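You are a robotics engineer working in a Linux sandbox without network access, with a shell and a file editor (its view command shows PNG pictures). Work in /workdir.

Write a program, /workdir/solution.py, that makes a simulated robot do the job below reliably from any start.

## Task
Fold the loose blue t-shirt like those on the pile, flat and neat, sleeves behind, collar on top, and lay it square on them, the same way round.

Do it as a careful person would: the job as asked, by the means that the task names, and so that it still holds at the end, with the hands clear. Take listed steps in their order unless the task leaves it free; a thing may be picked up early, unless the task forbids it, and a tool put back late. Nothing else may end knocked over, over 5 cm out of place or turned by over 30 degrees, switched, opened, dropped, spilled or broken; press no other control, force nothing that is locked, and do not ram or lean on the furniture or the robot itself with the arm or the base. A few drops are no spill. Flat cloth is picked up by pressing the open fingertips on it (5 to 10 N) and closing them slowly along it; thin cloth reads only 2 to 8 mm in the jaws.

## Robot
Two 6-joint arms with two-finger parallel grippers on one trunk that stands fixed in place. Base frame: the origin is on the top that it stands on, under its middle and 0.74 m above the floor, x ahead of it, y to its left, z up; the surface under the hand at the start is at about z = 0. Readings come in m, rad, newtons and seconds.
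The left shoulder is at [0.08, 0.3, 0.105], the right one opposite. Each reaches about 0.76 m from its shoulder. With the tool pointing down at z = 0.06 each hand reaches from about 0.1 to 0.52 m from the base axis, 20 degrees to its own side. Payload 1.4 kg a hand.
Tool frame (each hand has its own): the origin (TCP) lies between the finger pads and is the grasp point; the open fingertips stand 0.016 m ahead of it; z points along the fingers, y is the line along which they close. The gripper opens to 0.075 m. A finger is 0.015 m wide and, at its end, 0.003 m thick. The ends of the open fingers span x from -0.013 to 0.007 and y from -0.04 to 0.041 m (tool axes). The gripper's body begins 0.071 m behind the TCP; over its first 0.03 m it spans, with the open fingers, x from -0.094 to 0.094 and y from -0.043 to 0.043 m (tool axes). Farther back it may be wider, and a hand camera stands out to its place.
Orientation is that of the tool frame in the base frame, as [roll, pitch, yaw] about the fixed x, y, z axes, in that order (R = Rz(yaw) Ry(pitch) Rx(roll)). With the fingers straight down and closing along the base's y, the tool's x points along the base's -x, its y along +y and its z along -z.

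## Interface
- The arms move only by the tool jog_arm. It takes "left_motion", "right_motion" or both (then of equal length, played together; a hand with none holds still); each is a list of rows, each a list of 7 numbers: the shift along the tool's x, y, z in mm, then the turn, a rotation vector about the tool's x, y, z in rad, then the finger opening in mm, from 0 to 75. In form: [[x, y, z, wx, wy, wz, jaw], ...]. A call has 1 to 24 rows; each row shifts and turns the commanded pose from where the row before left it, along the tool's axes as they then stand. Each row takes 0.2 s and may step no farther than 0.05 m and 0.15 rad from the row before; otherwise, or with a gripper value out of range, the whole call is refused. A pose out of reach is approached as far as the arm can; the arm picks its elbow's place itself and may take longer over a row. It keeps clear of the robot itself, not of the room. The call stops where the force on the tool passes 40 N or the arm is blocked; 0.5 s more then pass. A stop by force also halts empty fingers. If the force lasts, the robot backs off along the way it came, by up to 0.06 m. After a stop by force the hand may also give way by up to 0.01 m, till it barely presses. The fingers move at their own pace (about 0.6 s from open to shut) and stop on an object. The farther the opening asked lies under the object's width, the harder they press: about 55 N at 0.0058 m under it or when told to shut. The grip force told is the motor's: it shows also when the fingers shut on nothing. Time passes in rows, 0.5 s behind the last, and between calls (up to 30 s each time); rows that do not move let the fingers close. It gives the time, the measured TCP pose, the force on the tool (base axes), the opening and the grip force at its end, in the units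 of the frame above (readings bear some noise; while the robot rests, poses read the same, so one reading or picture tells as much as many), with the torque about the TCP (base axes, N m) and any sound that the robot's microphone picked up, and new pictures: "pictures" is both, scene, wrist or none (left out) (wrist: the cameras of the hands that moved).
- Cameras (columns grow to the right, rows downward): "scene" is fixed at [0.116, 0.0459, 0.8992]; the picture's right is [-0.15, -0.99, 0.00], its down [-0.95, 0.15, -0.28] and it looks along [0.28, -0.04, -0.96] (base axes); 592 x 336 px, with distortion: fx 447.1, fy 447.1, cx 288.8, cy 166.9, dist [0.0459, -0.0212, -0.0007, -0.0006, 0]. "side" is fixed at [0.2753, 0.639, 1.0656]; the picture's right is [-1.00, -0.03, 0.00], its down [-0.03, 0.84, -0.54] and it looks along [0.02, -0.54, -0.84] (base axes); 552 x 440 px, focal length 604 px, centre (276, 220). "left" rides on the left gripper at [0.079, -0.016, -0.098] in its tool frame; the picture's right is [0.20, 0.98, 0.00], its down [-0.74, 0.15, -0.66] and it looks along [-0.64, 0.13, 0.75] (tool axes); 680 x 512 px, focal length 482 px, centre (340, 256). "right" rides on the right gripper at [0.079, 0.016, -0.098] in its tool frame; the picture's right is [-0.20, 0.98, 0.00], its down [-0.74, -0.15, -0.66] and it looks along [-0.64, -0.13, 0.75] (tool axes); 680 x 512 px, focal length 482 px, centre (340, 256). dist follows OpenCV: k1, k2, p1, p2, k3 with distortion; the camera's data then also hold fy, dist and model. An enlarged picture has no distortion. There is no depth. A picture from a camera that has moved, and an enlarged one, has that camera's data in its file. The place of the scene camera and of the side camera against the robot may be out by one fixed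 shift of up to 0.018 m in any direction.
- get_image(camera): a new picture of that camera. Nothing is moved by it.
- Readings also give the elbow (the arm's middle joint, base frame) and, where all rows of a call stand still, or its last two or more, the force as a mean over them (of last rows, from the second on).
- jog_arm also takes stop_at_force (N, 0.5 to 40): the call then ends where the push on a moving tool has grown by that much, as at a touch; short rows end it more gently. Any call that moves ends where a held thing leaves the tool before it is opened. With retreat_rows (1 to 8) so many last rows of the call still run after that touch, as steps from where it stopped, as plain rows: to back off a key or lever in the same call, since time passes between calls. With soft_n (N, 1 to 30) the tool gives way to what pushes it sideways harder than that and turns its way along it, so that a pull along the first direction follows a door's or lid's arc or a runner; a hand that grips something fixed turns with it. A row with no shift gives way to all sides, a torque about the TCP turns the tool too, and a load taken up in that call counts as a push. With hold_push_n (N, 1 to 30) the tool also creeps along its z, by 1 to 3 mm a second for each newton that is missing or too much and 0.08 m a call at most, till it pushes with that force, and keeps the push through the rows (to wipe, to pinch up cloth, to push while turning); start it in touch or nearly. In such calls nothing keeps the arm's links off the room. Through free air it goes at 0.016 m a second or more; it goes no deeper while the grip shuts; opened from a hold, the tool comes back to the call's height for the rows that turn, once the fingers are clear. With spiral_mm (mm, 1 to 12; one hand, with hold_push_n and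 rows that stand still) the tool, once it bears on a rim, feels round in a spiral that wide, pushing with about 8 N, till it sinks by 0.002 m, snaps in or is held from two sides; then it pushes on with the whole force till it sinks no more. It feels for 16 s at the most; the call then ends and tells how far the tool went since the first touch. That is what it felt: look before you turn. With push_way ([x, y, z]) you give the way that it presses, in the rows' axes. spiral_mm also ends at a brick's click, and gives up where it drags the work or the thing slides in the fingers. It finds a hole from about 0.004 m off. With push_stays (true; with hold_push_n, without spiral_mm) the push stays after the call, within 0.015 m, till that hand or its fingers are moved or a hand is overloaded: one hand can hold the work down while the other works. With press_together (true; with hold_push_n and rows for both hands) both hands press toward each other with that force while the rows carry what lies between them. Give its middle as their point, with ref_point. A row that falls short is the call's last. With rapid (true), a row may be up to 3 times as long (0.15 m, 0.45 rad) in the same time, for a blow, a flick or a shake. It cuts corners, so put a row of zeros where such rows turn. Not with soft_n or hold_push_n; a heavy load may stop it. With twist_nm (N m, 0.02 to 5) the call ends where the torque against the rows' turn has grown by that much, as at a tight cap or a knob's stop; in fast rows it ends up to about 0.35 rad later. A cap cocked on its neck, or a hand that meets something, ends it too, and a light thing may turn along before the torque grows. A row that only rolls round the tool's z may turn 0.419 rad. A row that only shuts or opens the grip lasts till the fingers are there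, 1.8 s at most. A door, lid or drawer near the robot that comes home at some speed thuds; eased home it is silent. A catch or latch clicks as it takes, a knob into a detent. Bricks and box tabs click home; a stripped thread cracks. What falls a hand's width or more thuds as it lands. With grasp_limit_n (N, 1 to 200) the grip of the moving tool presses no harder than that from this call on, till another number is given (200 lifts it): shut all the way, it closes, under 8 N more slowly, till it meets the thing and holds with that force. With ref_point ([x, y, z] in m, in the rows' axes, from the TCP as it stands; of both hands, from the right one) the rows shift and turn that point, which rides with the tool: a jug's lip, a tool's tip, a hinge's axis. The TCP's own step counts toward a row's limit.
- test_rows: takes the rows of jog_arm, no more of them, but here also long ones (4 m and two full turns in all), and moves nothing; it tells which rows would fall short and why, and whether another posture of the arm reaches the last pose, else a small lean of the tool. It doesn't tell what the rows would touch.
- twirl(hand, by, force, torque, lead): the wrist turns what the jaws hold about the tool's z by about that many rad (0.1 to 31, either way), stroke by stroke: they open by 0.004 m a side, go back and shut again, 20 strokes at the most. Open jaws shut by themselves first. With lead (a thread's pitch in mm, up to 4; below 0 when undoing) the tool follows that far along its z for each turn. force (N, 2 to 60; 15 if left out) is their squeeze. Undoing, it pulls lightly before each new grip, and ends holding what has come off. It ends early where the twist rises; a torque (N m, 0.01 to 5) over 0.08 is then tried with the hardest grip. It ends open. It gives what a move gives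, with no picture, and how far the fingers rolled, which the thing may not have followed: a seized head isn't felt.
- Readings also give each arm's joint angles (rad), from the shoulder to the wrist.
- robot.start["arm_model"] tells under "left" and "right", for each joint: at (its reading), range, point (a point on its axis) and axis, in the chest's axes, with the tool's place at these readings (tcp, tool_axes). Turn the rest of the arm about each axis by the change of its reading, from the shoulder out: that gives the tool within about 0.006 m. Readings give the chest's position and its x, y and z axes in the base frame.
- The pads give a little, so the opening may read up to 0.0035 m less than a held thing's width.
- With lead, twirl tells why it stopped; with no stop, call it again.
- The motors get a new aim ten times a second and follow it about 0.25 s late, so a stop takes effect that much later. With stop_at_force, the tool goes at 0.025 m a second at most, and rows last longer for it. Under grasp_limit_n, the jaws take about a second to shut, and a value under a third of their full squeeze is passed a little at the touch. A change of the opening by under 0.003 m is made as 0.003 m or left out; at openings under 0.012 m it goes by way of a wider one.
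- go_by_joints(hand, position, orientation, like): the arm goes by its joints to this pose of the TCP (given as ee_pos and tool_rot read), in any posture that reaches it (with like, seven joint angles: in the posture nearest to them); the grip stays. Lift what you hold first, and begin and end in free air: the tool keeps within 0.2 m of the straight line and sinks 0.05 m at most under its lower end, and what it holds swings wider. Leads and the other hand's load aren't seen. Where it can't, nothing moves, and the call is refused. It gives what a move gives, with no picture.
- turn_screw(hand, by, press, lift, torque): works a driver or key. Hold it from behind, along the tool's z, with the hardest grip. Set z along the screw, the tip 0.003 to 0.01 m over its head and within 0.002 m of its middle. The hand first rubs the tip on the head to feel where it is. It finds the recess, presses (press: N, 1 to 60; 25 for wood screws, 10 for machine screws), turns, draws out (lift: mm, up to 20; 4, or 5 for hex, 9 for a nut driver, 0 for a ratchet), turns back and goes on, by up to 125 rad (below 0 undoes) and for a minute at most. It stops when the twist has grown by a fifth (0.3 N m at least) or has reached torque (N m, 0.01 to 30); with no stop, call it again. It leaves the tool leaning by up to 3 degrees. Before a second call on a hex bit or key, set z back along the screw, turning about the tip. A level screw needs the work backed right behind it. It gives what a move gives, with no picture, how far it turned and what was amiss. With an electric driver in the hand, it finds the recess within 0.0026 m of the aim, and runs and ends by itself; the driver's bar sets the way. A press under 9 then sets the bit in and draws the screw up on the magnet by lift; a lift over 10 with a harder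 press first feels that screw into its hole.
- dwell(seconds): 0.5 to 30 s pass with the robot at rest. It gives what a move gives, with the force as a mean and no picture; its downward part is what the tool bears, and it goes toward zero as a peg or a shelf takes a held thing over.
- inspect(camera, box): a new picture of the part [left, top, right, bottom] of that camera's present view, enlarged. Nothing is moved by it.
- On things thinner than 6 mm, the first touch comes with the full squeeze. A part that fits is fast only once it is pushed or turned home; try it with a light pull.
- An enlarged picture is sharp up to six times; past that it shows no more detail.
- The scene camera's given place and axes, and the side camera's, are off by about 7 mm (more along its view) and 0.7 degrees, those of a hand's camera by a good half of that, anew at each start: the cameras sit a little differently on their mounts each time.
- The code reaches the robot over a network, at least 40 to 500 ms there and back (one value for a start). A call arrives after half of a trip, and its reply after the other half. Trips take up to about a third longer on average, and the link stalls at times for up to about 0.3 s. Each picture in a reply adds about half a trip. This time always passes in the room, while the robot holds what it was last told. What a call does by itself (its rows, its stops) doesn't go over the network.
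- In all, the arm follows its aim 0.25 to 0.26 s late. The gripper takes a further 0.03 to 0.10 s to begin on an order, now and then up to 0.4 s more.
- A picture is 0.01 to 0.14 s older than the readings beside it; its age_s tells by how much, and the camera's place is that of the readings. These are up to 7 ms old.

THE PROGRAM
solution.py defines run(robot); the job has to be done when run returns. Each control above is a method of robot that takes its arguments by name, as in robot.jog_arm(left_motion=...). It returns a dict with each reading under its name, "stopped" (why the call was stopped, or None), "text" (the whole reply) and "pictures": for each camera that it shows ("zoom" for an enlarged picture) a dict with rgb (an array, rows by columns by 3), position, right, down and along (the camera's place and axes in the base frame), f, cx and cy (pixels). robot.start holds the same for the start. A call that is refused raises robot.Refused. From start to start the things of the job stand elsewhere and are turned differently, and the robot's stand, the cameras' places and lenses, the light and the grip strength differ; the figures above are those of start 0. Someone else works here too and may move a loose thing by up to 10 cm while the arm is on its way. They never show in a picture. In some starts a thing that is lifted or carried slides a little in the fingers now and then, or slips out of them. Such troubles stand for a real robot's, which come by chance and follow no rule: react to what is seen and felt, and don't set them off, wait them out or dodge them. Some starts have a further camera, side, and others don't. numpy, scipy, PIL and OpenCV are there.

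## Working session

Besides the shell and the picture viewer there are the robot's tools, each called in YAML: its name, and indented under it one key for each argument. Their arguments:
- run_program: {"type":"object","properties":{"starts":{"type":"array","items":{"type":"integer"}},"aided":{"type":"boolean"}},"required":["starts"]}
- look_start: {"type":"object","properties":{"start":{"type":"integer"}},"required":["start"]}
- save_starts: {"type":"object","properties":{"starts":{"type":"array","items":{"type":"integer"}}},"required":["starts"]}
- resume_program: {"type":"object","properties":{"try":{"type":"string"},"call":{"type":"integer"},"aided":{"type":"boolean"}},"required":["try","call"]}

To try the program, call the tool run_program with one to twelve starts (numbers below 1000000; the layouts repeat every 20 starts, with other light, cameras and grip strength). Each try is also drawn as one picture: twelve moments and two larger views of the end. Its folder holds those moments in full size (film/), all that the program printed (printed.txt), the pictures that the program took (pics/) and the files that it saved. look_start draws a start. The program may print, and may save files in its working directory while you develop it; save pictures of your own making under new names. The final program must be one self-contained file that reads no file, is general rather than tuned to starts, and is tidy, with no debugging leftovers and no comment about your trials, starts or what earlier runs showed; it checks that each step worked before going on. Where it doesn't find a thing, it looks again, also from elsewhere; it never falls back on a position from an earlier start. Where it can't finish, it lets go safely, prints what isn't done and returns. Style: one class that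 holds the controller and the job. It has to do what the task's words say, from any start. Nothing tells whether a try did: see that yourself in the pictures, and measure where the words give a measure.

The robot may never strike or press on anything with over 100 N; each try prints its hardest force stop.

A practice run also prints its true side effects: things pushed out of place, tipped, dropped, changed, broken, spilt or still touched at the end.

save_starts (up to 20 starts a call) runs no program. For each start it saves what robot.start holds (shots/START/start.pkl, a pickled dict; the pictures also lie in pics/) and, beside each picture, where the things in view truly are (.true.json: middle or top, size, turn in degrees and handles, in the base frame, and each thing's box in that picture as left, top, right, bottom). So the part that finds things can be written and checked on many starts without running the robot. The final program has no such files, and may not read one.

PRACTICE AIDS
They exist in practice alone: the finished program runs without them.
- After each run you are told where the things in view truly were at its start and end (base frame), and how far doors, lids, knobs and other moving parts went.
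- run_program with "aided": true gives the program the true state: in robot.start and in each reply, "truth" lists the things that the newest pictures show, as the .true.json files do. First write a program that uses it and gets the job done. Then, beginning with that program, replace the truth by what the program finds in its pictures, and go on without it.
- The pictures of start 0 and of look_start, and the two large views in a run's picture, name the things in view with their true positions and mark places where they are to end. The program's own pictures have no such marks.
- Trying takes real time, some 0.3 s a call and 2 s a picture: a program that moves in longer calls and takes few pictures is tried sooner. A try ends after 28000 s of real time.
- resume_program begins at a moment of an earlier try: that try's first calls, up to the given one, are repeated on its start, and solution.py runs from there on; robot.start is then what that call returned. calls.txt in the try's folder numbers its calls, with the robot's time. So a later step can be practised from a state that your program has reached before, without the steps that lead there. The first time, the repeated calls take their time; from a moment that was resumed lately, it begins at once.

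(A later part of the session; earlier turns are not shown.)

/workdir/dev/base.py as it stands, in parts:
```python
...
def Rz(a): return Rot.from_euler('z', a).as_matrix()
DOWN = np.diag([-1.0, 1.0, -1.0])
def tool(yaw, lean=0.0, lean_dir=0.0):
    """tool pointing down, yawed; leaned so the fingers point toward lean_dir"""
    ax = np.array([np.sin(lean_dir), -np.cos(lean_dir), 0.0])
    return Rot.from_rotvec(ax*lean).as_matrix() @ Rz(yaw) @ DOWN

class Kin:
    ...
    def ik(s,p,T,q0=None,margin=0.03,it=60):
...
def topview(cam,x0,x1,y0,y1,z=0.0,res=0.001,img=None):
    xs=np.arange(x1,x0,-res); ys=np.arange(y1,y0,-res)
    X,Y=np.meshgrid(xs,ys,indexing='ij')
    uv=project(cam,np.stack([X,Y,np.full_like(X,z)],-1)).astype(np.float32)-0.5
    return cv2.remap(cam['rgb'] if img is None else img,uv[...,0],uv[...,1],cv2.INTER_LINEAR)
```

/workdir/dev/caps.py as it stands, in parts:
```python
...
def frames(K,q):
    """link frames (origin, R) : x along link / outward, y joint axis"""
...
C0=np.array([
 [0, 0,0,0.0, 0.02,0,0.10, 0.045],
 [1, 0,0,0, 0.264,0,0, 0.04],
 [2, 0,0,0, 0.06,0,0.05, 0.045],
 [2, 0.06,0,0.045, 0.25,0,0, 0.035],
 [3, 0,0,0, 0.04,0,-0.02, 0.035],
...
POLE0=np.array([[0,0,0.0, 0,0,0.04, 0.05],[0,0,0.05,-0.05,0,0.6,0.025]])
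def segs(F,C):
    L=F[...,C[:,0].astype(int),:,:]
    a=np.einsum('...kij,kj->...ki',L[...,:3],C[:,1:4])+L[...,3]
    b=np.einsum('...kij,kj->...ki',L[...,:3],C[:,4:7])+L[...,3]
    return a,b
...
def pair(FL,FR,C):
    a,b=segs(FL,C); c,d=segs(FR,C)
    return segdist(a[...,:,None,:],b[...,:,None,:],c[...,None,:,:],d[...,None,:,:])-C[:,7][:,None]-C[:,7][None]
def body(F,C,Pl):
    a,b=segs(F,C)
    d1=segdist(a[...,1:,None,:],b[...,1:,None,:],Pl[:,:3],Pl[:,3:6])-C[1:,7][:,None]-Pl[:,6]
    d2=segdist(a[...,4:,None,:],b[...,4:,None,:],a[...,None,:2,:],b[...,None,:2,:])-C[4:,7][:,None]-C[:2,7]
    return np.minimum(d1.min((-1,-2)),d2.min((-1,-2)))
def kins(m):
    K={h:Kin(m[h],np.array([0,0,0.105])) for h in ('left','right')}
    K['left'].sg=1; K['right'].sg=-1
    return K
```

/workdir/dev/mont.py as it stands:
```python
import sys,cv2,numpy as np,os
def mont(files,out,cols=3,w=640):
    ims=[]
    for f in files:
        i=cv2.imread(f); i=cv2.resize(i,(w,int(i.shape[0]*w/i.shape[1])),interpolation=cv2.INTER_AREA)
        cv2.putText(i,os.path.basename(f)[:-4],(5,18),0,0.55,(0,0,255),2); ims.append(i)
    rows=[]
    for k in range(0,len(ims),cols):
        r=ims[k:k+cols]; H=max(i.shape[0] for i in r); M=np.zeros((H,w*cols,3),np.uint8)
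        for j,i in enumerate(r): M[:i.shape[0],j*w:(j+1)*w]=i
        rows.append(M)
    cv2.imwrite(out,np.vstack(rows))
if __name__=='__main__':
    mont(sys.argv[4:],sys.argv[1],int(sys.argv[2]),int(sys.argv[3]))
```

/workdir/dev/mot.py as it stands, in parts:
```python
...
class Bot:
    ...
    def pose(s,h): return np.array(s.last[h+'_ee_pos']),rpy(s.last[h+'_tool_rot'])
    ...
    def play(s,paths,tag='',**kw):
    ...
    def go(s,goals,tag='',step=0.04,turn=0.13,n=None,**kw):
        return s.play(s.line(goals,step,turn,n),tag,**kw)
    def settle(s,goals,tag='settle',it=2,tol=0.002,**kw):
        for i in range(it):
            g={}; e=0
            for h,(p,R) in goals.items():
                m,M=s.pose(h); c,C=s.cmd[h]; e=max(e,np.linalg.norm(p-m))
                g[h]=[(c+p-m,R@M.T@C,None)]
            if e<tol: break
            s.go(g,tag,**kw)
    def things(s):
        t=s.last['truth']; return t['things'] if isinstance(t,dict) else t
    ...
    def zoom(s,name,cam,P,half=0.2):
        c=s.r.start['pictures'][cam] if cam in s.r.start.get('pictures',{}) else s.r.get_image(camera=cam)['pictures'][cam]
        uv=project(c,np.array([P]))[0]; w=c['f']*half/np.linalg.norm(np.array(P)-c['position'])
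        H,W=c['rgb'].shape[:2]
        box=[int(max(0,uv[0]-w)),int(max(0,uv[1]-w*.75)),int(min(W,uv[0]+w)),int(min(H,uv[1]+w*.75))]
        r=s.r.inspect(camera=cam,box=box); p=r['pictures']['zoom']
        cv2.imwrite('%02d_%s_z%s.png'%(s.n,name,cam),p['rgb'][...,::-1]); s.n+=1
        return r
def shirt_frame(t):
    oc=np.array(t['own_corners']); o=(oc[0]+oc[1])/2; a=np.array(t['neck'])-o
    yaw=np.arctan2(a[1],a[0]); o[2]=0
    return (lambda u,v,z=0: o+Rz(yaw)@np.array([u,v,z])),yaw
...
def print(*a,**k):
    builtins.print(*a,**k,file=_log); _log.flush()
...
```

```bash
cd /workdir; cat >> dev/base.py <<'EOF'
def loadcam(f):
    c={k:(np.array(v) if isinstance(v,list) else v) for k,v in json.load(open(f[:-4]+'.json')).items()}
    c['rgb']=cv2.imread(f)[...,::-1].copy(); return c
EOF
cat > tmp/tpl.py <<'EOF'
import sys; sys.path.insert(0,'dev')
from base import *
import glob
np.set_printoptions(precision=3,suppress=True,linewidth=200)
for f in sorted(glob.glob('runs/006_start[13]*/pics/*zoom.png')):
    c=loadcam(f); print(f,c['rgb'].shape)
    im=topview(c,0.05,0.7,-0.35,0.3,z=0.003).astype(float)
    m=((im[...,2]-im[...,0])/(im.sum(-1)+30)>0.08).astype(np.uint8)
    cs,_=cv2.findContours(m,cv2.RETR_EXTERNAL,cv2.CHAIN_APPROX_NONE); k=max(cs,key=cv2.contourArea)
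    p=cv2.approxPolyDP(k,3,True)[:,0]; P=np.c_[0.7-p[:,1]*0.001,0.3-p[:,0]*0.001]
    i=np.argsort(P[:,0])[:2]; a,b=P[i[np.argsort(P[i,1])]]; sc=0.333/np.linalg.norm(b-a); v=(b-a)/np.linalg.norm(b-a); u=np.array([v[1],-v[0]])
    Q=(P-(a+b)/2)@np.c_[u,v]*sc
    print(sc); print(Q.T)
EOF
python3 tmp/tpl.py
```

```text
runs/006_start10/pics/010_zoom.png (335, 592, 3)
1.196905123456286
[[ 0.399  0.41   0.469  0.51   0.529  0.515  0.51   0.513  0.528  0.51   0.465  0.406  0.392  0.293  0.307  0.305 -0.     0.     0.004  0.307  0.292]
 [-0.321 -0.311 -0.209 -0.108 -0.08  -0.053 -0.023  0.012  0.046  0.071  0.179  0.279  0.286  0.221  0.182  0.177  0.167 -0.167 -0.213 -0.213 -0.257]]
runs/006_start14/pics/010_zoom.png (335, 592, 3)
1.0245959841650363
[[ 0.346  0.333  0.253  0.264  0.261 -0.     0.     0.262  0.265  0.25   0.338  0.349  0.396  0.438  0.451  0.443  0.436  0.437  0.45   0.437  0.391]
 [ 0.258  0.261  0.207  0.174  0.169  0.166 -0.166 -0.168 -0.172 -0.206 -0.261 -0.253 -0.174 -0.07  -0.052 -0.04  -0.01   0.028  0.056  0.073  0.181]]
runs/006_start3/pics/010_zoom.png (335, 592, 3)
1.0152250294543232
[[ 0.347  0.334  0.251  0.265  0.261 -0.     0.     0.26   0.265  0.25   0.338  0.35   0.389  0.434  0.451  0.438  0.435  0.441  0.451  0.435  0.386]
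 [ 0.256  0.256  0.205  0.171  0.167  0.167 -0.167 -0.167 -0.17  -0.206 -0.26  -0.252 -0.185 -0.08  -0.054 -0.025  0.011  0.038  0.054  0.077  0.191]]
```

```bash
cd /workdir; cat > dev/plan.py <<'EOF'
from caps import *
import pickle
d=pickle.load(open('/workdir/shots/0/start.pkl','rb')); K=kins(d['arm_model'])
def Rx(a): return Rot.from_euler('x',a).as_matrix()
def Ry(a): return Rot.from_euler('y',a).as_matrix()
BOX=np.array([[x,y,-0.071] for x in(-0.094,0.094) for y in(-0.043,0.043)])
def seed(h,p,T):
    q=K[h].at.copy(); rad=np.arctan2(p[1]-K[h].pt[0][1],p[0]-0.06); q[0]=rad*K[h].ax[0][2]
    yaw=np.arctan2(-T[1,0],-T[0,0]); q[5]=np.clip(((yaw-rad+np.pi)%(2*np.pi)-np.pi)*K[h].ax[5][2],-2,2); return q
def ev(traj):
    """traj: hand -> list of (p,T). returns dict of margins"""
    F={}; out={}
    for h,path in traj.items():
        q=None; F[h]=[]; E=0; M=9; tab=9
        for p,T in path:
            q,e=K[h].ik(p,T,seed(h,p,T) if q is None else q,margin=0.0,it=40); E=max(E,e)
            rng=K[h].rng.copy(); rng[2,0]=0.45
            M=min(M,(q-rng[:,0]).min(),(rng[:,1]-q).min())
            F[h].append(frames(K[h],q)); tab=min(tab,(BOX@T.T+p)[:,2].min())
        F[h]=np.array(F[h]); a,b=segs(F[h],C0); r=C0[:,7]
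        out[h[0]+'_ik']=E*1000; out[h[0]+'_jm']=M; out[h[0]+'_body']=body(F[h],C0,POLE0).min()*1000; out[h[0]+'_tab']=tab*1000
        out[h[0]+'_xmax']=(np.maximum(a[...,0],b[...,0])+r).max()*1000; out[h[0]+'_ymin']=(np.minimum(a[...,1],b[...,1])-r).min()*1000
    if len(traj)==2:
        dd=pair(F['left'],F['right'],C0).min((1,2)); out['pair']=dd.min()*1000; out['at']=dd.argmin()
    return out
def fmt(o): return ' '.join('%s=%.*f'%(k,2 if 'jm' in k else 0,v) for k,v in o.items())
EOF
cat > tmp/sf.py <<'EOF'
import sys; sys.path.insert(0,'dev')
from plan import *
def side(s,ox,oy,psi,hl=0.6,sl=0.3,sf=0.35,hy=0,n=7,F=0.0945):
    S=lambda u,v,z: np.array([ox,oy,0])+Rz(psi)@np.array([u,s*v,z])
    hs,hh=('left','right') if s>0 else ('right','left')
    tr={hs:[],hh:[]}
    for a in np.linspace(0,np.pi,n):
        t=a/np.pi
        for h,(u,v) in ((hs,(0.31,0.243)),(hh,(0.035,0.1665))):
            dd=v-F; p=S(u,F+dd*np.cos(a),0.02+0.7*dd*np.sin(a))
            if h==hh: T=Rz(psi)@Rx(s*hl*min(1,1.5*t))@Rz(hy)@DOWN
            else: T=Rz(psi)@Rx(s*sl*t)@Ry(-sf*min(1,2*t))@DOWN
            tr[h].append((p,T))
    return tr,S
for psi in (0,10,20,30):
  for ox,oy in ((0.15,-0.04),(0.17,-0.08),(0.2,-0.12),(0.22,-0.12)):
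    tr,S=side(1,ox,oy,np.radians(psi))
    print(psi,ox,oy,fmt(ev(tr)),'| far',np.round([S(0.45,-0.054,0)[0],S(0.349,-0.253,0)[0]],2),'tip',np.round(S(0.336,0.26,0)[:2],2),'hemR',np.round(S(0,-0.166,0)[:2],2))
EOF
python3 tmp/sf.py
```

```text
0 0.15 -0.04 l_ik=52 l_jm=-0.02 l_body=137 l_tab=40 l_xmax=617 l_ymin=-192 r_ik=0 r_jm=0.32 r_body=71 r_tab=54 r_xmax=310 r_ymin=-345 pair=17 at=6 | far [0.6 0.5] tip [0.49 0.22] hemR [ 0.15 -0.21]
0 0.17 -0.08 l_ik=87 l_jm=-0.03 l_body=115 l_tab=40 l_xmax=636 l_ymin=-201 r_ik=0 r_jm=0.41 r_body=92 r_tab=54 r_xmax=341 r_ymin=-349 pair=0 at=5 | far [0.62 0.52] tip [0.51 0.18] hemR [ 0.17 -0.25]
0 0.2 -0.12 l_ik=129 l_jm=0.06 l_body=115 l_tab=40 l_xmax=650 l_ymin=-203 r_ik=0 r_jm=0.46 r_body=94 r_tab=54 r_xmax=381 r_ymin=-345 pair=5 at=6 | far [0.65 0.55] tip [0.54 0.14] hemR [ 0.2  -0.29]
0 0.22 -0.12 l_ik=122 l_jm=0.15 l_body=133 l_tab=40 l_xmax=653 l_ymin=-197 r_ik=0 r_jm=0.44 r_body=105 r_tab=54 r_xmax=403 r_ymin=-345 pair=2 at=6 | far [0.67 0.57] tip [0.56 0.14] hemR [ 0.22 -0.29]
10 0.15 -0.04 l_ik=64 l_jm=-0.07 l_body=146 l_tab=40 l_xmax=571 l_ymin=-157 r_ik=0 r_jm=0.32 r_body=62 r_tab=54 r_xmax=323 r_ymin=-345 pair=35 at=0 | far [0.6  0.54] tip [0.44 0.27] hemR [ 0.18 -0.2 ]
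10 0.17 -0.08 l_ik=63 l_jm=0.01 l_body=140 l_tab=40 l_xmax=590 l_ymin=-164 r_ik=0 r_jm=0.42 r_body=74 r_tab=54 r_xmax=353 r_ymin=-345 pair=12 at=6 | far [0.62 0.56] tip [0.46 0.23] hemR [ 0.2  -0.24]
10 0.2 -0.12 l_ik=107 l_jm=0.00 l_body=129 l_tab=40 l_xmax=619 l_ymin=-171 r_ik=0 r_jm=0.48 r_body=84 r_tab=54 r_xmax=393 r_ymin=-345 pair=8 at=5 | far [0.65 0.59] tip [0.49 0.19] hemR [ 0.23 -0.28]
10 0.22 -0.12 l_ik=117 l_jm=-0.29 l_body=127 l_tab=40 l_xmax=639 l_ymin=-167 r_ik=0 r_jm=0.45 r_body=101 r_tab=54 r_xmax=415 r_ymin=-345 pair=8 at=5 | far [0.67 0.61] tip [0.51 0.19] hemR [ 0.25 -0.28]
20 0.15 -0.04 l_ik=37 l_jm=-0.32 l_body=132 l_tab=40 l_xmax=557 l_ymin=-122 r_ik=0 r_jm=0.33 r_body=48 r_tab=54 r_xmax=332 r_ymin=-345 pair=33 at=4 | far [0.59 0.56] tip [0.38 0.32] hemR [ 0.21 -0.2 ]
20 0.17 -0.08 l_ik=85 l_jm=0.00 l_body=152 l_tab=40 l_xmax=540 l_ymin=-132 r_ik=0 r_jm=0.43 r_body=51 r_tab=54 r_xmax=362 r_ymin=-345 pair=28 at=4 | far [0.61 0.58] tip [0.4  0.28] hemR [ 0.23 -0.24]
20 0.2 -0.12 l_ik=71 l_jm=0.00 l_body=157 l_tab=40 l_xmax=563 l_ymin=-144 r_ik=0 r_jm=0.49 r_body=60 r_tab=54 r_xmax=402 r_ymin=-345 pair=20 at=6 | far [0.64 0.61] tip [0.43 0.24] hemR [ 0.26 -0.28]
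20 0.22 -0.12 l_ik=88 l_jm=-0.34 l_body=154 l_tab=40 l_xmax=583 l_ymin=-136 r_ik=0 r_jm=0.48 r_body=76 r_tab=54 r_xmax=423 r_ymin=-345 pair=16 at=5 | far [0.66 0.63] tip [0.45 0.24] hemR [ 0.28 -0.28]
30 0.15 -0.04 l_ik=0 l_jm=0.02 l_body=86 l_tab=40 l_xmax=557 l_ymin=-65 r_ik=0 r_jm=0.35 r_body=30 r_tab=54 r_xmax=338 r_ymin=-345 pair=24 at=4 | far [0.57 0.58] tip [0.31 0.35] hemR [ 0.23 -0.18]
30 0.17 -0.08 l_ik=48 l_jm=-0.40 l_body=113 l_tab=40 l_xmax=572 l_ymin=-104 r_ik=0 r_jm=0.45 r_body=24 r_tab=54 r_xmax=367 r_ymin=-345 pair=19 at=4 | far [0.59 0.6 ] tip [0.33 0.31] hemR [ 0.25 -0.22]
30 0.2 -0.12 l_ik=116 l_jm=-0.02 l_body=148 l_tab=40 l_xmax=562 l_ymin=-114 r_ik=0 r_jm=0.52 r_body=40 r_tab=54 r_xmax=406 r_ymin=-345 pair=16 at=4 | far [0.62 0.63] tip [0.36 0.27] hemR [ 0.28 -0.26]
30 0.22 -0.12 l_ik=60 l_jm=-0.35 l_body=160 l_tab=40 l_xmax=573 l_ymin=-106 r_ik=0 r_jm=0.50 r_body=56 r_tab=54 r_xmax=428 r_ymin=-345 pair=23 at=3 | far [0.64 0.65] tip [0.38 0.27] hemR [ 0.3  -0.26]
```

```bash
cd /workdir; cat > tmp/sf.py <<'EOF'
import sys; sys.path.insert(0,'dev')
from plan import *
def side(s,ox,oy,psi,hl=0.6,sl=0.0,sf0=0.2,sf=0.5,hy=0,sy0=0,sy=0,n=7,F=0.0945,hu=0.04):
    S=lambda u,v,z: np.array([ox,oy,0])+Rz(psi)@np.array([u,s*v,z])
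    hs,hh=('left','right') if s>0 else ('right','left')
    tr={hs:[],hh:[]}
    for a in np.linspace(0,np.pi,n):
        t=a/np.pi
        for h,(u,v) in ((hs,(0.305,0.24)),(hh,(hu,0.1665))):
            dd=v-F; p=S(u,F+dd*np.cos(a),0.02+0.7*dd*np.sin(a))
            if h==hh: T=Rz(psi)@Rx(s*hl*min(1,1.5*t))@Rz(s*hy)@DOWN
            else: T=Rz(psi)@Rx(s*sl*t)@Rz(s*(sy0+(sy-sy0)*t))@Ry(-sf0-(sf-sf0)*min(1,2*t))@DOWN
            tr[h].append((p,T))
    return tr,S
for psi,ox,oy in ((5,0.135,-0.06),(10,0.14,-0.07),(10,0.14,-0.04),(15,0.15,-0.09)):
  for kw in (dict(sf=0.55),dict(sf=0.55,sy0=0.5,sy=-0.5,sf0=0.1),dict(sf=0.55,sy0=0.3,sy=-0.3,hl=0.8),dict(sf=0.55,sy0=0.3,sy=-0.3,hl=0.8,hy=0.4)):
    tr,S=side(1,ox,oy,np.radians(psi),**kw)
    print(psi,ox,oy,kw,'\n   ',fmt(ev(tr)),'| tip',np.round(S(0.336,0.26,0)[:2],2))
EOF
python3 tmp/sf.py
```

```text
5 0.135 -0.06 {'sf': 0.55} 
    l_ik=0 l_jm=0.39 l_body=177 l_tab=31 l_xmax=538 l_ymin=-180 r_ik=0 r_jm=0.39 r_body=57 r_tab=54 r_xmax=308 r_ymin=-350 pair=23 at=5 | tip [0.45 0.23]
5 0.135 -0.06 {'sf': 0.55, 'sy0': 0.5, 'sy': -0.5, 'sf0': 0.1} 
    l_ik=0 l_jm=0.53 l_body=177 l_tab=31 l_xmax=553 l_ymin=-149 r_ik=0 r_jm=0.39 r_body=57 r_tab=54 r_xmax=308 r_ymin=-350 pair=30 at=4 | tip [0.45 0.23]
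5 0.135 -0.06 {'sf': 0.55, 'sy0': 0.3, 'sy': -0.3, 'hl': 0.8} 
    l_ik=0 l_jm=0.53 l_body=177 l_tab=31 l_xmax=538 l_ymin=-161 r_ik=0 r_jm=0.39 r_body=56 r_tab=39 r_xmax=311 r_ymin=-357 pair=26 at=5 | tip [0.45 0.23]
5 0.135 -0.06 {'sf': 0.55, 'sy0': 0.3, 'sy': -0.3, 'hl': 0.8, 'hy': 0.4} 
    l_ik=0 l_jm=0.53 l_body=177 l_tab=31 l_xmax=538 l_ymin=-161 r_ik=0 r_jm=0.35 r_body=60 r_tab=15 r_xmax=303 r_ymin=-360 pair=29 at=5 | tip [0.45 0.23]
10 0.14 -0.07 {'sf': 0.55} 
    l_ik=0 l_jm=0.43 l_body=170 l_tab=31 l_xmax=520 l_ymin=-166 r_ik=0 r_jm=0.41 r_body=51 r_tab=54 r_xmax=322 r_ymin=-345 pair=23 at=5 | tip [0.43 0.24]
10 0.14 -0.07 {'sf': 0.55, 'sy0': 0.5, 'sy': -0.5, 'sf0': 0.1} 
    l_ik=0 l_jm=0.53 l_body=177 l_tab=31 l_xmax=533 l_ymin=-135 r_ik=0 r_jm=0.41 r_body=51 r_tab=54 r_xmax=322 r_ymin=-345 pair=30 at=4 | tip [0.43 0.24]
10 0.14 -0.07 {'sf': 0.55, 'sy0': 0.3, 'sy': -0.3, 'hl': 0.8} 
    l_ik=0 l_jm=0.55 l_body=177 l_tab=31 l_xmax=519 l_ymin=-147 r_ik=0 r_jm=0.41 r_body=51 r_tab=39 r_xmax=328 r_ymin=-349 pair=26 at=5 | tip [0.43 0.24]
10 0.14 -0.07 {'sf': 0.55, 'sy0': 0.3, 'sy': -0.3, 'hl': 0.8, 'hy': 0.4} 
    l_ik=0 l_jm=0.55 l_body=177 l_tab=31 l_xmax=519 l_ymin=-147 r_ik=0 r_jm=0.37 r_body=56 r_tab=15 r_xmax=319 r_ymin=-353 pair=29 at=5 | tip [0.43 0.24]
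10 0.14 -0.04 {'sf': 0.55} 
    l_ik=0 l_jm=0.55 l_body=163 l_tab=31 l_xmax=521 l_ymin=-134 r_ik=0 r_jm=0.33 r_body=57 r_tab=54 r_xmax=317 r_ymin=-345 pair=23 at=5 | tip [0.43 0.27]
10 0.14 -0.04 {'sf': 0.55, 'sy0': 0.5, 'sy': -0.5, 'sf0': 0.1} 
    l_ik=0 l_jm=0.57 l_body=177 l_tab=31 l_xmax=534 l_ymin=-103 r_ik=0 r_jm=0.33 r_body=57 r_tab=54 r_xmax=317 r_ymin=-345 pair=30 at=4 | tip [0.43 0.27]
10 0.14 -0.04 {'sf': 0.55, 'sy0': 0.3, 'sy': -0.3, 'hl': 0.8} 
    l_ik=0 l_jm=0.62 l_body=175 l_tab=31 l_xmax=520 l_ymin=-115 r_ik=0 r_jm=0.33 r_body=59 r_tab=39 r_xmax=322 r_ymin=-345 pair=26 at=5 | tip [0.43 0.27]
10 0.14 -0.04 {'sf': 0.55, 'sy0': 0.3, 'sy': -0.3, 'hl': 0.8, 'hy': 0.4} 
    l_ik=0 l_jm=0.62 l_body=175 l_tab=31 l_xmax=520 l_ymin=-115 r_ik=0 r_jm=0.27 r_body=61 r_tab=15 r_xmax=313 r_ymin=-345 pair=29 at=5 | tip [0.43 0.27]
15 0.15 -0.09 {'sf': 0.55} 
    l_ik=0 l_jm=0.35 l_body=164 l_tab=31 l_xmax=512 l_ymin=-163 r_ik=0 r_jm=0.46 r_body=46 r_tab=54 r_xmax=342 r_ymin=-345 pair=23 at=5 | tip [0.41 0.25]
15 0.15 -0.09 {'sf': 0.55, 'sy0': 0.5, 'sy': -0.5, 'sf0': 0.1} 
    l_ik=0 l_jm=0.51 l_body=177 l_tab=31 l_xmax=516 l_ymin=-132 r_ik=0 r_jm=0.46 r_body=46 r_tab=54 r_xmax=342 r_ymin=-345 pair=30 at=4 | tip [0.41 0.25]
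15 0.15 -0.09 {'sf': 0.55, 'sy0': 0.3, 'sy': -0.3, 'hl': 0.8} 
    l_ik=0 l_jm=0.50 l_body=176 l_tab=31 l_xmax=512 l_ymin=-145 r_ik=0 r_jm=0.46 r_body=46 r_tab=39 r_xmax=352 r_ymin=-345 pair=26 at=5 | tip [0.41 0.25]
15 0.15 -0.09 {'sf': 0.55, 'sy0': 0.3, 'sy': -0.3, 'hl': 0.8, 'hy': 0.4} 
    l_ik=0 l_jm=0.50 l_body=176 l_tab=31 l_xmax=512 l_ymin=-145 r_ik=0 r_jm=0.43 r_body=49 r_tab=15 r_xmax=342 r_ymin=-348 pair=29 at=5 | tip [0.41 0.25]
```

```bash
cd /workdir; cat > dev/cloth.py <<'EOF'
def Rx(a): return Rot.from_euler('x',a).as_matrix()
def Ry(a): return Rot.from_euler('y',a).as_matrix()
def frame(o,yaw): return lambda u,v,z=0.0: np.array([o[0],o[1],0])+Rz(yaw)@np.array([u,v,z])
def where(b):
    t=b.things()[0]; oc=np.array(t['own_corners']); n=np.array(t['neck']); return oc,n
PARK={'left':(np.array([0.2,0.5,0.13]),tool(0.9,0.1,0.9)),'right':(np.array([0.3,-0.3,0.12]),tool(0,0.1,0))}
def park(b,**kw): b.go({h:[(*PARK[h],50)] for h in PARK},'park',**kw)
def slide(b,o,yaw,o1,y1,g,push=3):
    S=frame(o,yaw); o=S(0,0); o1=np.array([o1[0],o1[1],0])
    T={}
    for h in g:
        T[h]=tool(yaw,0.35 if S(*g[h])[0]>0.38 else 0,yaw)
    b.go({h:[(S(*g[h],0.08),T[h],40),(S(*g[h],0.035),T[h],40)] for h in g},'near')
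    b.go({h:[(*b.cmd[h],40)] for h in g},'press',n=6,hold_push_n=push)
    G={}; goal={}
    n=max(4,int(max(np.linalg.norm(frame(o1,y1)(*g[h])-S(*g[h])) for h in g)/0.013))
    for h in g:
        p,R=b.cmd[h]; G[h]=[]
        for k in np.linspace(0,1,n+1)[1:]:
            a=(y1-yaw)*k; G[h].append((o+(o1-o)*k+Rz(a)@(p-o),Rz(a)@R,40))
        goal[h]=G[h][-1][0]
    b.play(G,'slide',hold_push_n=push)
    b.go({h:[(np.r_[goal[h][:2],b.cmd[h][0][2]],b.cmd[h][1],40)] for h in g},'slide2',n=2,hold_push_n=push)
    b.go({h:[(b.cmd[h][0]+[0,0,0.08],b.cmd[h][1],40)] for h in g},'up',step=0.025)
def pinch(b,P,jaw,push=5,shift=None,pics=None):
    b.go({h:[(p+[0,0,0.08],T,jaw[h]),(p+[0,0,0.036],T,jaw[h])] for h,(p,T) in P.items()},'near')
    b.settle({h:(p+[0,0,0.036],T) for h,(p,T) in P.items()},it=1)
    b.go({h:[(*b.cmd[h],None)] for h in P},'press',n=6,hold_push_n=push,pictures='wrist')
    at={h:b.pose(h)[0] for h in P}
    b.go({h:[(b.cmd[h][0]+(shift[h] if shift else 0),b.cmd[h][1],0)] for h in P},'close',n=10,hold_push_n=push)
    for h in P: b.jaw[h]=0
    b.go({h:[(*b.cmd[h],0)] for h in P},'shut',n=2,pictures='wrist')
    return at
def side_fold(b,s,o,yaw,V):
    S0=frame(o,yaw); S=lambda u,v,z=0.0:S0(u,s*v,z); F=V.get('F',0.0945)
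    hs,hh=('left','right') if s>0 else ('right','left')
    sy=V.get('sy',0.5); jaw=V.get('jaw',44); depth=V.get('depth',0.022)
    def T(h,t):
        if h==hh: return Rz(yaw)@Rx(s*V.get('hl',0.7)*min(1,1.5*t))@DOWN
        return Rz(yaw)@Rz(s*sy*(1-2*t))@Ry(-0.12-0.43*min(1,2*t))@DOWN
    nrm={hh:np.array([0,1.0]),hs:np.array([-np.sin(sy),np.cos(sy)])}
    edge={hh:np.array([V.get('hu',0.04),0.1665]),hs:np.array([0.2505,0.206])+V.get('sk',0.6)*np.array([0.0855,0.054])}
    mid={h:edge[h]+nrm[h]*(jaw/2000-depth) for h in nrm}
    inner={h:edge[h]-nrm[h]*depth for h in nrm}
    shift={h:S(*inner[h])-S(*mid[h]) for h in nrm} if V.get('still') else None
    pinch(b,{h:(S(*mid[h]),T(h,0)) for h in nrm},{h:jaw for h in nrm},V.get('push',5),shift)
    p0={h:b.pose(h)[0] for h in nrm}
    vhat=S(0,1)-S(0,0)
    def arc(h,t):
        d=inner[h][1]-F; a=t*np.pi
        return (p0[h]-vhat*d*(1-np.cos(a))+[0,0,0.012*min(1,4*t)+V.get('hk',0.8)*d*np.sin(a)],T(h,t),0)
    b.go({h:[arc(h,t) for t in np.linspace(0,0.5,9)[1:]] for h in nrm},'half',pictures='wrist')
    b.zoom('half','scene',S(0.2,0.05),0.3)
    b.go({h:[arc(h,t) for t in np.linspace(0.5,1,9)[1:]] for h in nrm},'over')
    b.settle({h:arc(h,1)[:2] for h in nrm},it=1,pictures='wrist')
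    b.go({h:[(*b.cmd[h],25)] for h in nrm},'open',n=3,pictures='wrist')
    b.go({h:[(b.cmd[h][0]-0.02*vhat+[0,0,0.02],b.cmd[h][1],25),(b.cmd[h][0]-0.02*vhat+[0,0,0.08],b.cmd[h][1],25)] for h in nrm},'up',step=0.02)
    b.go({hs:[(*PARK[hs],50)]},'park')
    park(b)
    b.zoom('fold','scene',S(0.22,0),0.33)
    print(b.things()[0])
EOF
cat > dev/e6.py <<'EOF'
def run(robot):
    b=Bot(robot); t=b.things()[0]
    V={0.372:dict(),0.364:dict(still=1),0.309:dict(sy=0,sk=0.8,hu=0.025),0.378:dict(hk=1.0,depth=0.015,jaw=36),0.356:dict(hk=0.6,hu=0.07,sk=0.4)}[t['centre'][0]]
    print(V)
    S,yaw=shirt_frame(t)
    o1,y1=(0.14,-0.055),0.1
    slide(b,S(0,0),yaw,o1,y1,{'left':(0.33,0.14),'right':(0.08,-0.1)})
    r=robot.get_image(camera='scene'); b.last['truth']=r['truth']
    S,yaw=shirt_frame(b.things()[0]); print(S(0,0),yaw)
    side_fold(b,1,S(0,0),yaw,V)
EOF
cat dev/base.py dev/mot.py dev/cloth.py dev/e6.py > solution.py
```

```text
(no output)
```

run_program:
  starts: [14,0,18,7,9]
  aided: true

```text
start 14: the program ran to its end; ended at 40 s after 20 calls; force stops 0; side effects: none; picture: runs/008_start14/film.png
truly, at the start (base frame, m): blue t-shirt middle [0.372, -0.079, 0.002], its own corners (two of the hem, then the upper outer ends) [[0.145, -0.252, 0.002], [0.136, 0.081, 0.002], [0.48, 0.177, 0.003], [0.494, -0.328, 0.003]], the middle of its top edge [0.575, -0.073, 0.002], 100% lying open; folded blue t-shirt middle [0.259, 0.358, 0.031], turned -76.0 degrees; folded blue t-shirt middle [0.261, 0.356, 0.01], turned -79.0 degrees
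truly, at the end (base frame, m): blue t-shirt middle [0.373, -0.053, 0.004], its own corners (two of the hem, then the upper outer ends) [[0.15, -0.209, 0.002], [0.139, 0.052, 0.007], [0.491, -0.052, 0.015], [0.501, -0.27, 0.002]], the middle of its top edge [0.571, -0.017, 0.002], 82% lying open; folded blue t-shirt middle [0.259, 0.358, 0.031], turned -76.0 degrees; folded blue t-shirt middle [0.261, 0.356, 0.01], turned -79.0 degrees

start 0: the program ran to its end; ended at 44 s after 20 calls; force stops 0; side effects: none; picture: runs/008_start0/film.png
truly, at the start (base frame, m): blue t-shirt middle [0.364, 0.051, 0.002], its own corners (two of the hem, then the upper outer ends) [[0.141, -0.126, 0.002], [0.125, 0.207, 0.002], [0.467, 0.309, 0.003], [0.491, -0.195, 0.003]], the middle of its top edge [0.567, 0.061, 0.002], 100% lying open; folded blue t-shirt middle [0.236, 0.496, 0.031], turned -62.0 degrees; folded blue t-shirt middle [0.239, 0.484, 0.01], turned -64.0 degrees
truly, at the end (base frame, m): blue t-shirt middle [0.382, -0.043, 0.006], its own corners (two of the hem, then the upper outer ends) [[0.152, -0.185, 0.002], [0.172, 0.039, 0.03], [0.46, -0.006, 0.029], [0.498, -0.259, 0.001]], the middle of its top edge [0.58, -0.008, 0.002], 75% lying open; folded blue t-shirt middle [0.236, 0.496, 0.031], turned -62.0 degrees; folded blue t-shirt middle [0.239, 0.484, 0.01], turned -64.0 degrees

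start 18: the program ran to its end; ended at 36 s after 20 calls; force stops 0; side effects: none; picture: runs/008_start18/film.png
truly, at the start (base frame, m): blue t-shirt middle [0.309, 0.015, 0.002], its own corners (two of the hem, then the upper outer ends) [[0.08, -0.155, 0.002], [0.075, 0.178, 0.002], [0.42, 0.269, 0.003], [0.428, -0.235, 0.003]], the middle of its top edge [0.512, 0.018, 0.002], 100% lying open; folded blue t-shirt middle [0.237, 0.521, 0.031], turned -77.0 degrees; folded blue t-shirt middle [0.239, 0.519, 0.01], turned -79.0 degrees
truly, at the end (base frame, m): blue t-shirt middle [0.344, -0.005, 0.002], its own corners (two of the hem, then the upper outer ends) [[0.101, -0.148, 0.002], [0.127, 0.175, 0.002], [0.479, 0.235, 0.003], [0.427, -0.263, 0.001]], the middle of its top edge [0.545, -0.023, 0.002], 100% lying open; folded blue t-shirt middle [0.237, 0.521, 0.031], turned -77.0 degrees; folded blue t-shirt middle [0.239, 0.519, 0.01], turned -79.0 degrees

start 7: the program ran to its end; ended at 39 s after 20 calls; force stops 0; side effects: none; picture: runs/008_start7/film.png
truly, at the start (base frame, m): blue t-shirt middle [0.378, 0.01, 0.002], its own corners (two of the hem, then the upper outer ends) [[0.202, -0.215, 0.002], [0.109, 0.105, 0.002], [0.418, 0.284, 0.003], [0.558, -0.201, 0.003]], the middle of its top edge [0.573, 0.066, 0.002], 100% lying open; folded blue t-shirt middle [0.24, 0.534, 0.031], turned -61.0 degrees; folded blue t-shirt middle [0.242, 0.523, 0.01], turned -64.0 degrees
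truly, at the end (base frame, m): blue t-shirt middle [0.383, -0.04, 0.005], its own corners (two of the hem, then the upper outer ends) [[0.161, -0.199, 0.002], [0.178, 0.128, 0.003], [0.489, -0.024, 0.025], [0.512, -0.255, 0.002]], the middle of its top edge [0.58, -0.002, 0.002], 84% lying open; folded blue t-shirt middle [0.24, 0.534, 0.031], turned -61.0 degrees; folded blue t-shirt middle [0.242, 0.523, 0.01], turned -64.0 degrees

start 9: the program ran to its end; ended at 36 s after 20 calls; force stops 0; side effects: none; picture: runs/008_start9/film.png
truly, at the start (base frame, m): blue t-shirt middle [0.356, -0.066, 0.002], its own corners (two of the hem, then the upper outer ends) [[0.113, -0.216, 0.002], [0.137, 0.116, 0.002], [0.488, 0.177, 0.003], [0.453, -0.326, 0.003]], the middle of its top edge [0.558, -0.081, 0.002], 100% lying open; folded blue t-shirt middle [0.313, 0.448, 0.031], turned -87.0 degrees; folded blue t-shirt middle [0.313, 0.441, 0.01], turned -90.0 degrees
truly, at the end (base frame, m): blue t-shirt middle [0.371, -0.05, 0.004], its own corners (two of the hem, then the upper outer ends) [[0.143, -0.195, 0.002], [0.151, 0.038, 0.006], [0.477, -0.049, 0.029], [0.492, -0.268, 0.002]], the middle of its top edge [0.569, -0.013, 0.002], 80% lying open; folded blue t-shirt middle [0.313, 0.448, 0.031], turned -87.0 degrees; folded blue t-shirt middle [0.313, 0.441, 0.01], turned -90.0 degrees
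```

```bash
cd /workdir; cat runs/008_start14/log.txt | cut -c1-200; grep -H -E ">>|stopped" runs/008*/log.txt | cut -c1-250; python3 dev/mont.py tmp/m.png 4 500 $(for s in 14 0 18 7 9; do ls runs/008_start$s/0[01]_*.png; done)
```

```text
{}
near rt1 t2.5 
    l p[460.7  65.8  46. ] err[-5.6  1.9 11. ] rot[-0.4  0.9 -1. ] F[-0.2, 0.2, 2.0] w39.9 g0
    r p[ 218.8 -184.8   40.4] err[-4.5 -1.6  5.4] rot[0.1 1.2 0.3] F[0.8, -1.0, 1.8] w39.9 g0
press rt3 t4.3 
    l p[471.3  61.7  33.4] err[ 5.  -2.2 -1.6] rot[-1.2 -0.7 -0.7] F[0.4, 0.2, 2.0] w39.9 g0
    r p[ 224.7 -181.1   29.6] err[ 1.4  2.1 -5.4] rot[ 0.8 -0.1  0.3] F[1.5, 0.1, 2.1] w39.9 g0
slide rt8 t5.8 
    l p[468.6 103.8  21.8] err[  9.1 -11.6 -11.6] rot[-0.5 -1.   0.3] F[4.5, -6.4, 4.7] w39.9 g0
    r p[ 223.  -153.8   19.8] err[-7.8 -9.4 -9.8] rot[-1.5  1.3 -0.1] F[-2.3, -3.6, 2.8] w40.3 g0
slide2 rt16 t6.9 
    l p[463.  115.9  21.5] err[ 3.5  0.5 -0.3] rot[-0.2 -0.7  0.3] F[5.4, -5.1, 4.7] w39.9 g0
    r p[ 227.6 -147.    19.6] err[-3.2 -2.6 -0.2] rot[-0.5  0.6 -0.1] F[-2.8, -5.4, 6.1] w40.3 g0
up rt22 t8.3 
    l p[458.3 121.4  78.5] err[ -4.7   5.5 -23. ] rot[1.5 2.9 0. ] F[0.0, -1.0, -3.0] w39.9 g0
    r p[ 237.9 -137.7   84. ] err[ 10.3   9.3 -15.6] rot[ 1.2 -1.7 -0.2] F[0.8, -1.0, -2.6] w39.9 g0
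[ 0.1475 -0.0605  0.    ] 0.10117032630752185
near rt25 t11.1 
    r p[179.  116.4  45.6] err[8.5 7.2 9.6] rot[ 1.5 -1.2  0.3] F[-0.3, 0.7, 1.7] w42.9 g0
    l p[409.2 220.2  34. ] err[-14.5  13.   -2. ] rot[ 2.9  3.7 -1. ] F[3.0, -1.6, 0.1] w42.9 g0
settle rt25 t12.0 
    r p[176.3 111.7  35.3] err[14.3  9.7  8.9] rot[ 1.9 -2.  -0. ] F[1.5, -0.4, 2.6] w42.9 g0
    l p[425.5 211.2  31.5] err[-12.7  17.1  -6.5] rot[ 3.3  3.5 -0.9] F[5.6, -1.6, 1.4] w42.9 g0
press rt31 t13.8 
    r p[176.  112.8  24.2] err[14.  10.8 -2.2] rot[ 2.2 -2.2 -0.3] F[1.8, 0.8, 6.5] w42.9 g0
    l p[431.7 208.6  22.7] err[ -6.5  14.5 -15.3] rot[ 2.5  1.7 -0.8] F[0.6, -0.2, 2.1] w42.9 g0
close rt67 t21.5 
    r p[175.6 111.5  22.8] err[-0.4 -1.3 -1.4] rot[-0.4  0.2 -0. ] F[0.8, -1.0, 7.1] w0.0 g40
    l p[437.1 205.6  17.5] err[ 5.4 -3.  -5.2] rot[-1.  -1.3  0.1] F[0.0, -0.6, 6.7] w2.6 g24
shut rt74 t22.6 
    r p[175.6 111.5  22.8] err[0. 0. 0.] rot[0. 0. 0.] F[1.1, -2.1, 7.4] w0.0 g40
    l p[437.1 205.6  17.5] err[0. 0. 0.] rot[0. 0. 0.] F[0.2, -1.0, 7.6] w2.6 g24
half rt85 t25.1 
    r p[176.7  58.2  48.8] err[ -3.9  -3.6 -26. ] rot[-4.1  0.6 -0.7] F[2.0, 6.0, 0.3] w0.0 g40
    l p[440.3  87.  100.9] err[ -9.4   5.4 -28.3] rot[0.4 5.  1.4] F[-3.8, 2.1, -2.0] w2.3 g24
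over rt99 t28.0 
    r p[184.8  14.7  21.8] err[ -0.9   2.7 -13. ] rot[-1.2 -0.3 -0.4] F[-0.9, 1.6, 3.0] w0.0 g40
    l p[465.7 -34.7  26.8] err[ 3.4  7.6 -2.7] rot[-0.1  0.8  2.4] F[0.8, 0.1, 3.4] w2.3 g24
settle rt104 t28.8 
    r p[186.7  13.1  23.6] err[  0.1   3.8 -24.2] rot[-1.7 -0.3 -0.6] F[1.2, 2.7, -2.8] w0.0 g40
    l p[464.3 -39.3  27.2] err[ 5.5 10.6 -5. ] rot[0.  0.8 2.9] F[-0.1, 1.3, 2.0] w2.3 g23
open rt119 t31.7 
    r p[185.2  13.1  23.9] err[ -1.4   3.8 -23.9] rot[-1.7 -0.1 -0.2] F[0.1, -0.4, 0.0] w25.1 g0
    l p[462.4 -43.5  27.2] err[ 3.6  6.4 -5. ] rot[-0.2  0.8  1.9] F[-1.7, 2.7, 2.1] w24.8 g0
up rt125 t33.8 
    r p[188.9  -8.  101.1] err[  0.3   2.6 -26.7] rot[-1.4 -0.1 -0.5] F[-0.5, 0.5, -2.5] w25.1 g0
    l p[468.8 -67.  105.8] err[ 7.9  2.8 -6.4] rot[-1.1 -0.1  0.6] F[-7.8, 8.2, -2.5] w24.8 g0
park rt128 t37.7 
    l p[199.1 498.3 120.4] err[-0.9 -1.7 -9.6] rot[1.1 1.1 2. ] F[-2.8, -3.0, -2.5] w48.5 g0
park rt129 t39.9 
    l p[196.9 497.2 120.9] err[-3.1 -2.8 -9.1] rot[0.8 1.5 1.3] F[-1.8, -4.2, -3.0] w48.5 g0
    r p[ 294.2 -290.1  104.2] err[ -5.8   9.9 -15.8] rot[ 0.9  0.3 -0.9] F[-4.5, 0.2, -3.8] w49.5 g0
{'name': 'blue t-shirt', 'centre': [0.373, -0.053, 0.004], 'corners': [[0.501, -0.27, 0.002], [0.553, 0.082, 0.005], [0.139, 0.067, 0.016], [0.15, -0.209, 0.002]], 'top_z': 0.025, 'own_corners': [[0.1
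runs/008_start18/log.txt:    >> ['right hand out of reach, approached as far as the arm can: row 9 (row 9: the arm would meet the other arm; short by 0.035 m and 0.017 rad)']
runs/008_start18/log.txt:    >> ['right hand out of reach, approached as far as the arm can: row 1 (row 1: the arm would meet the other arm; short by 0.025 m and 0.017 rad)']
```

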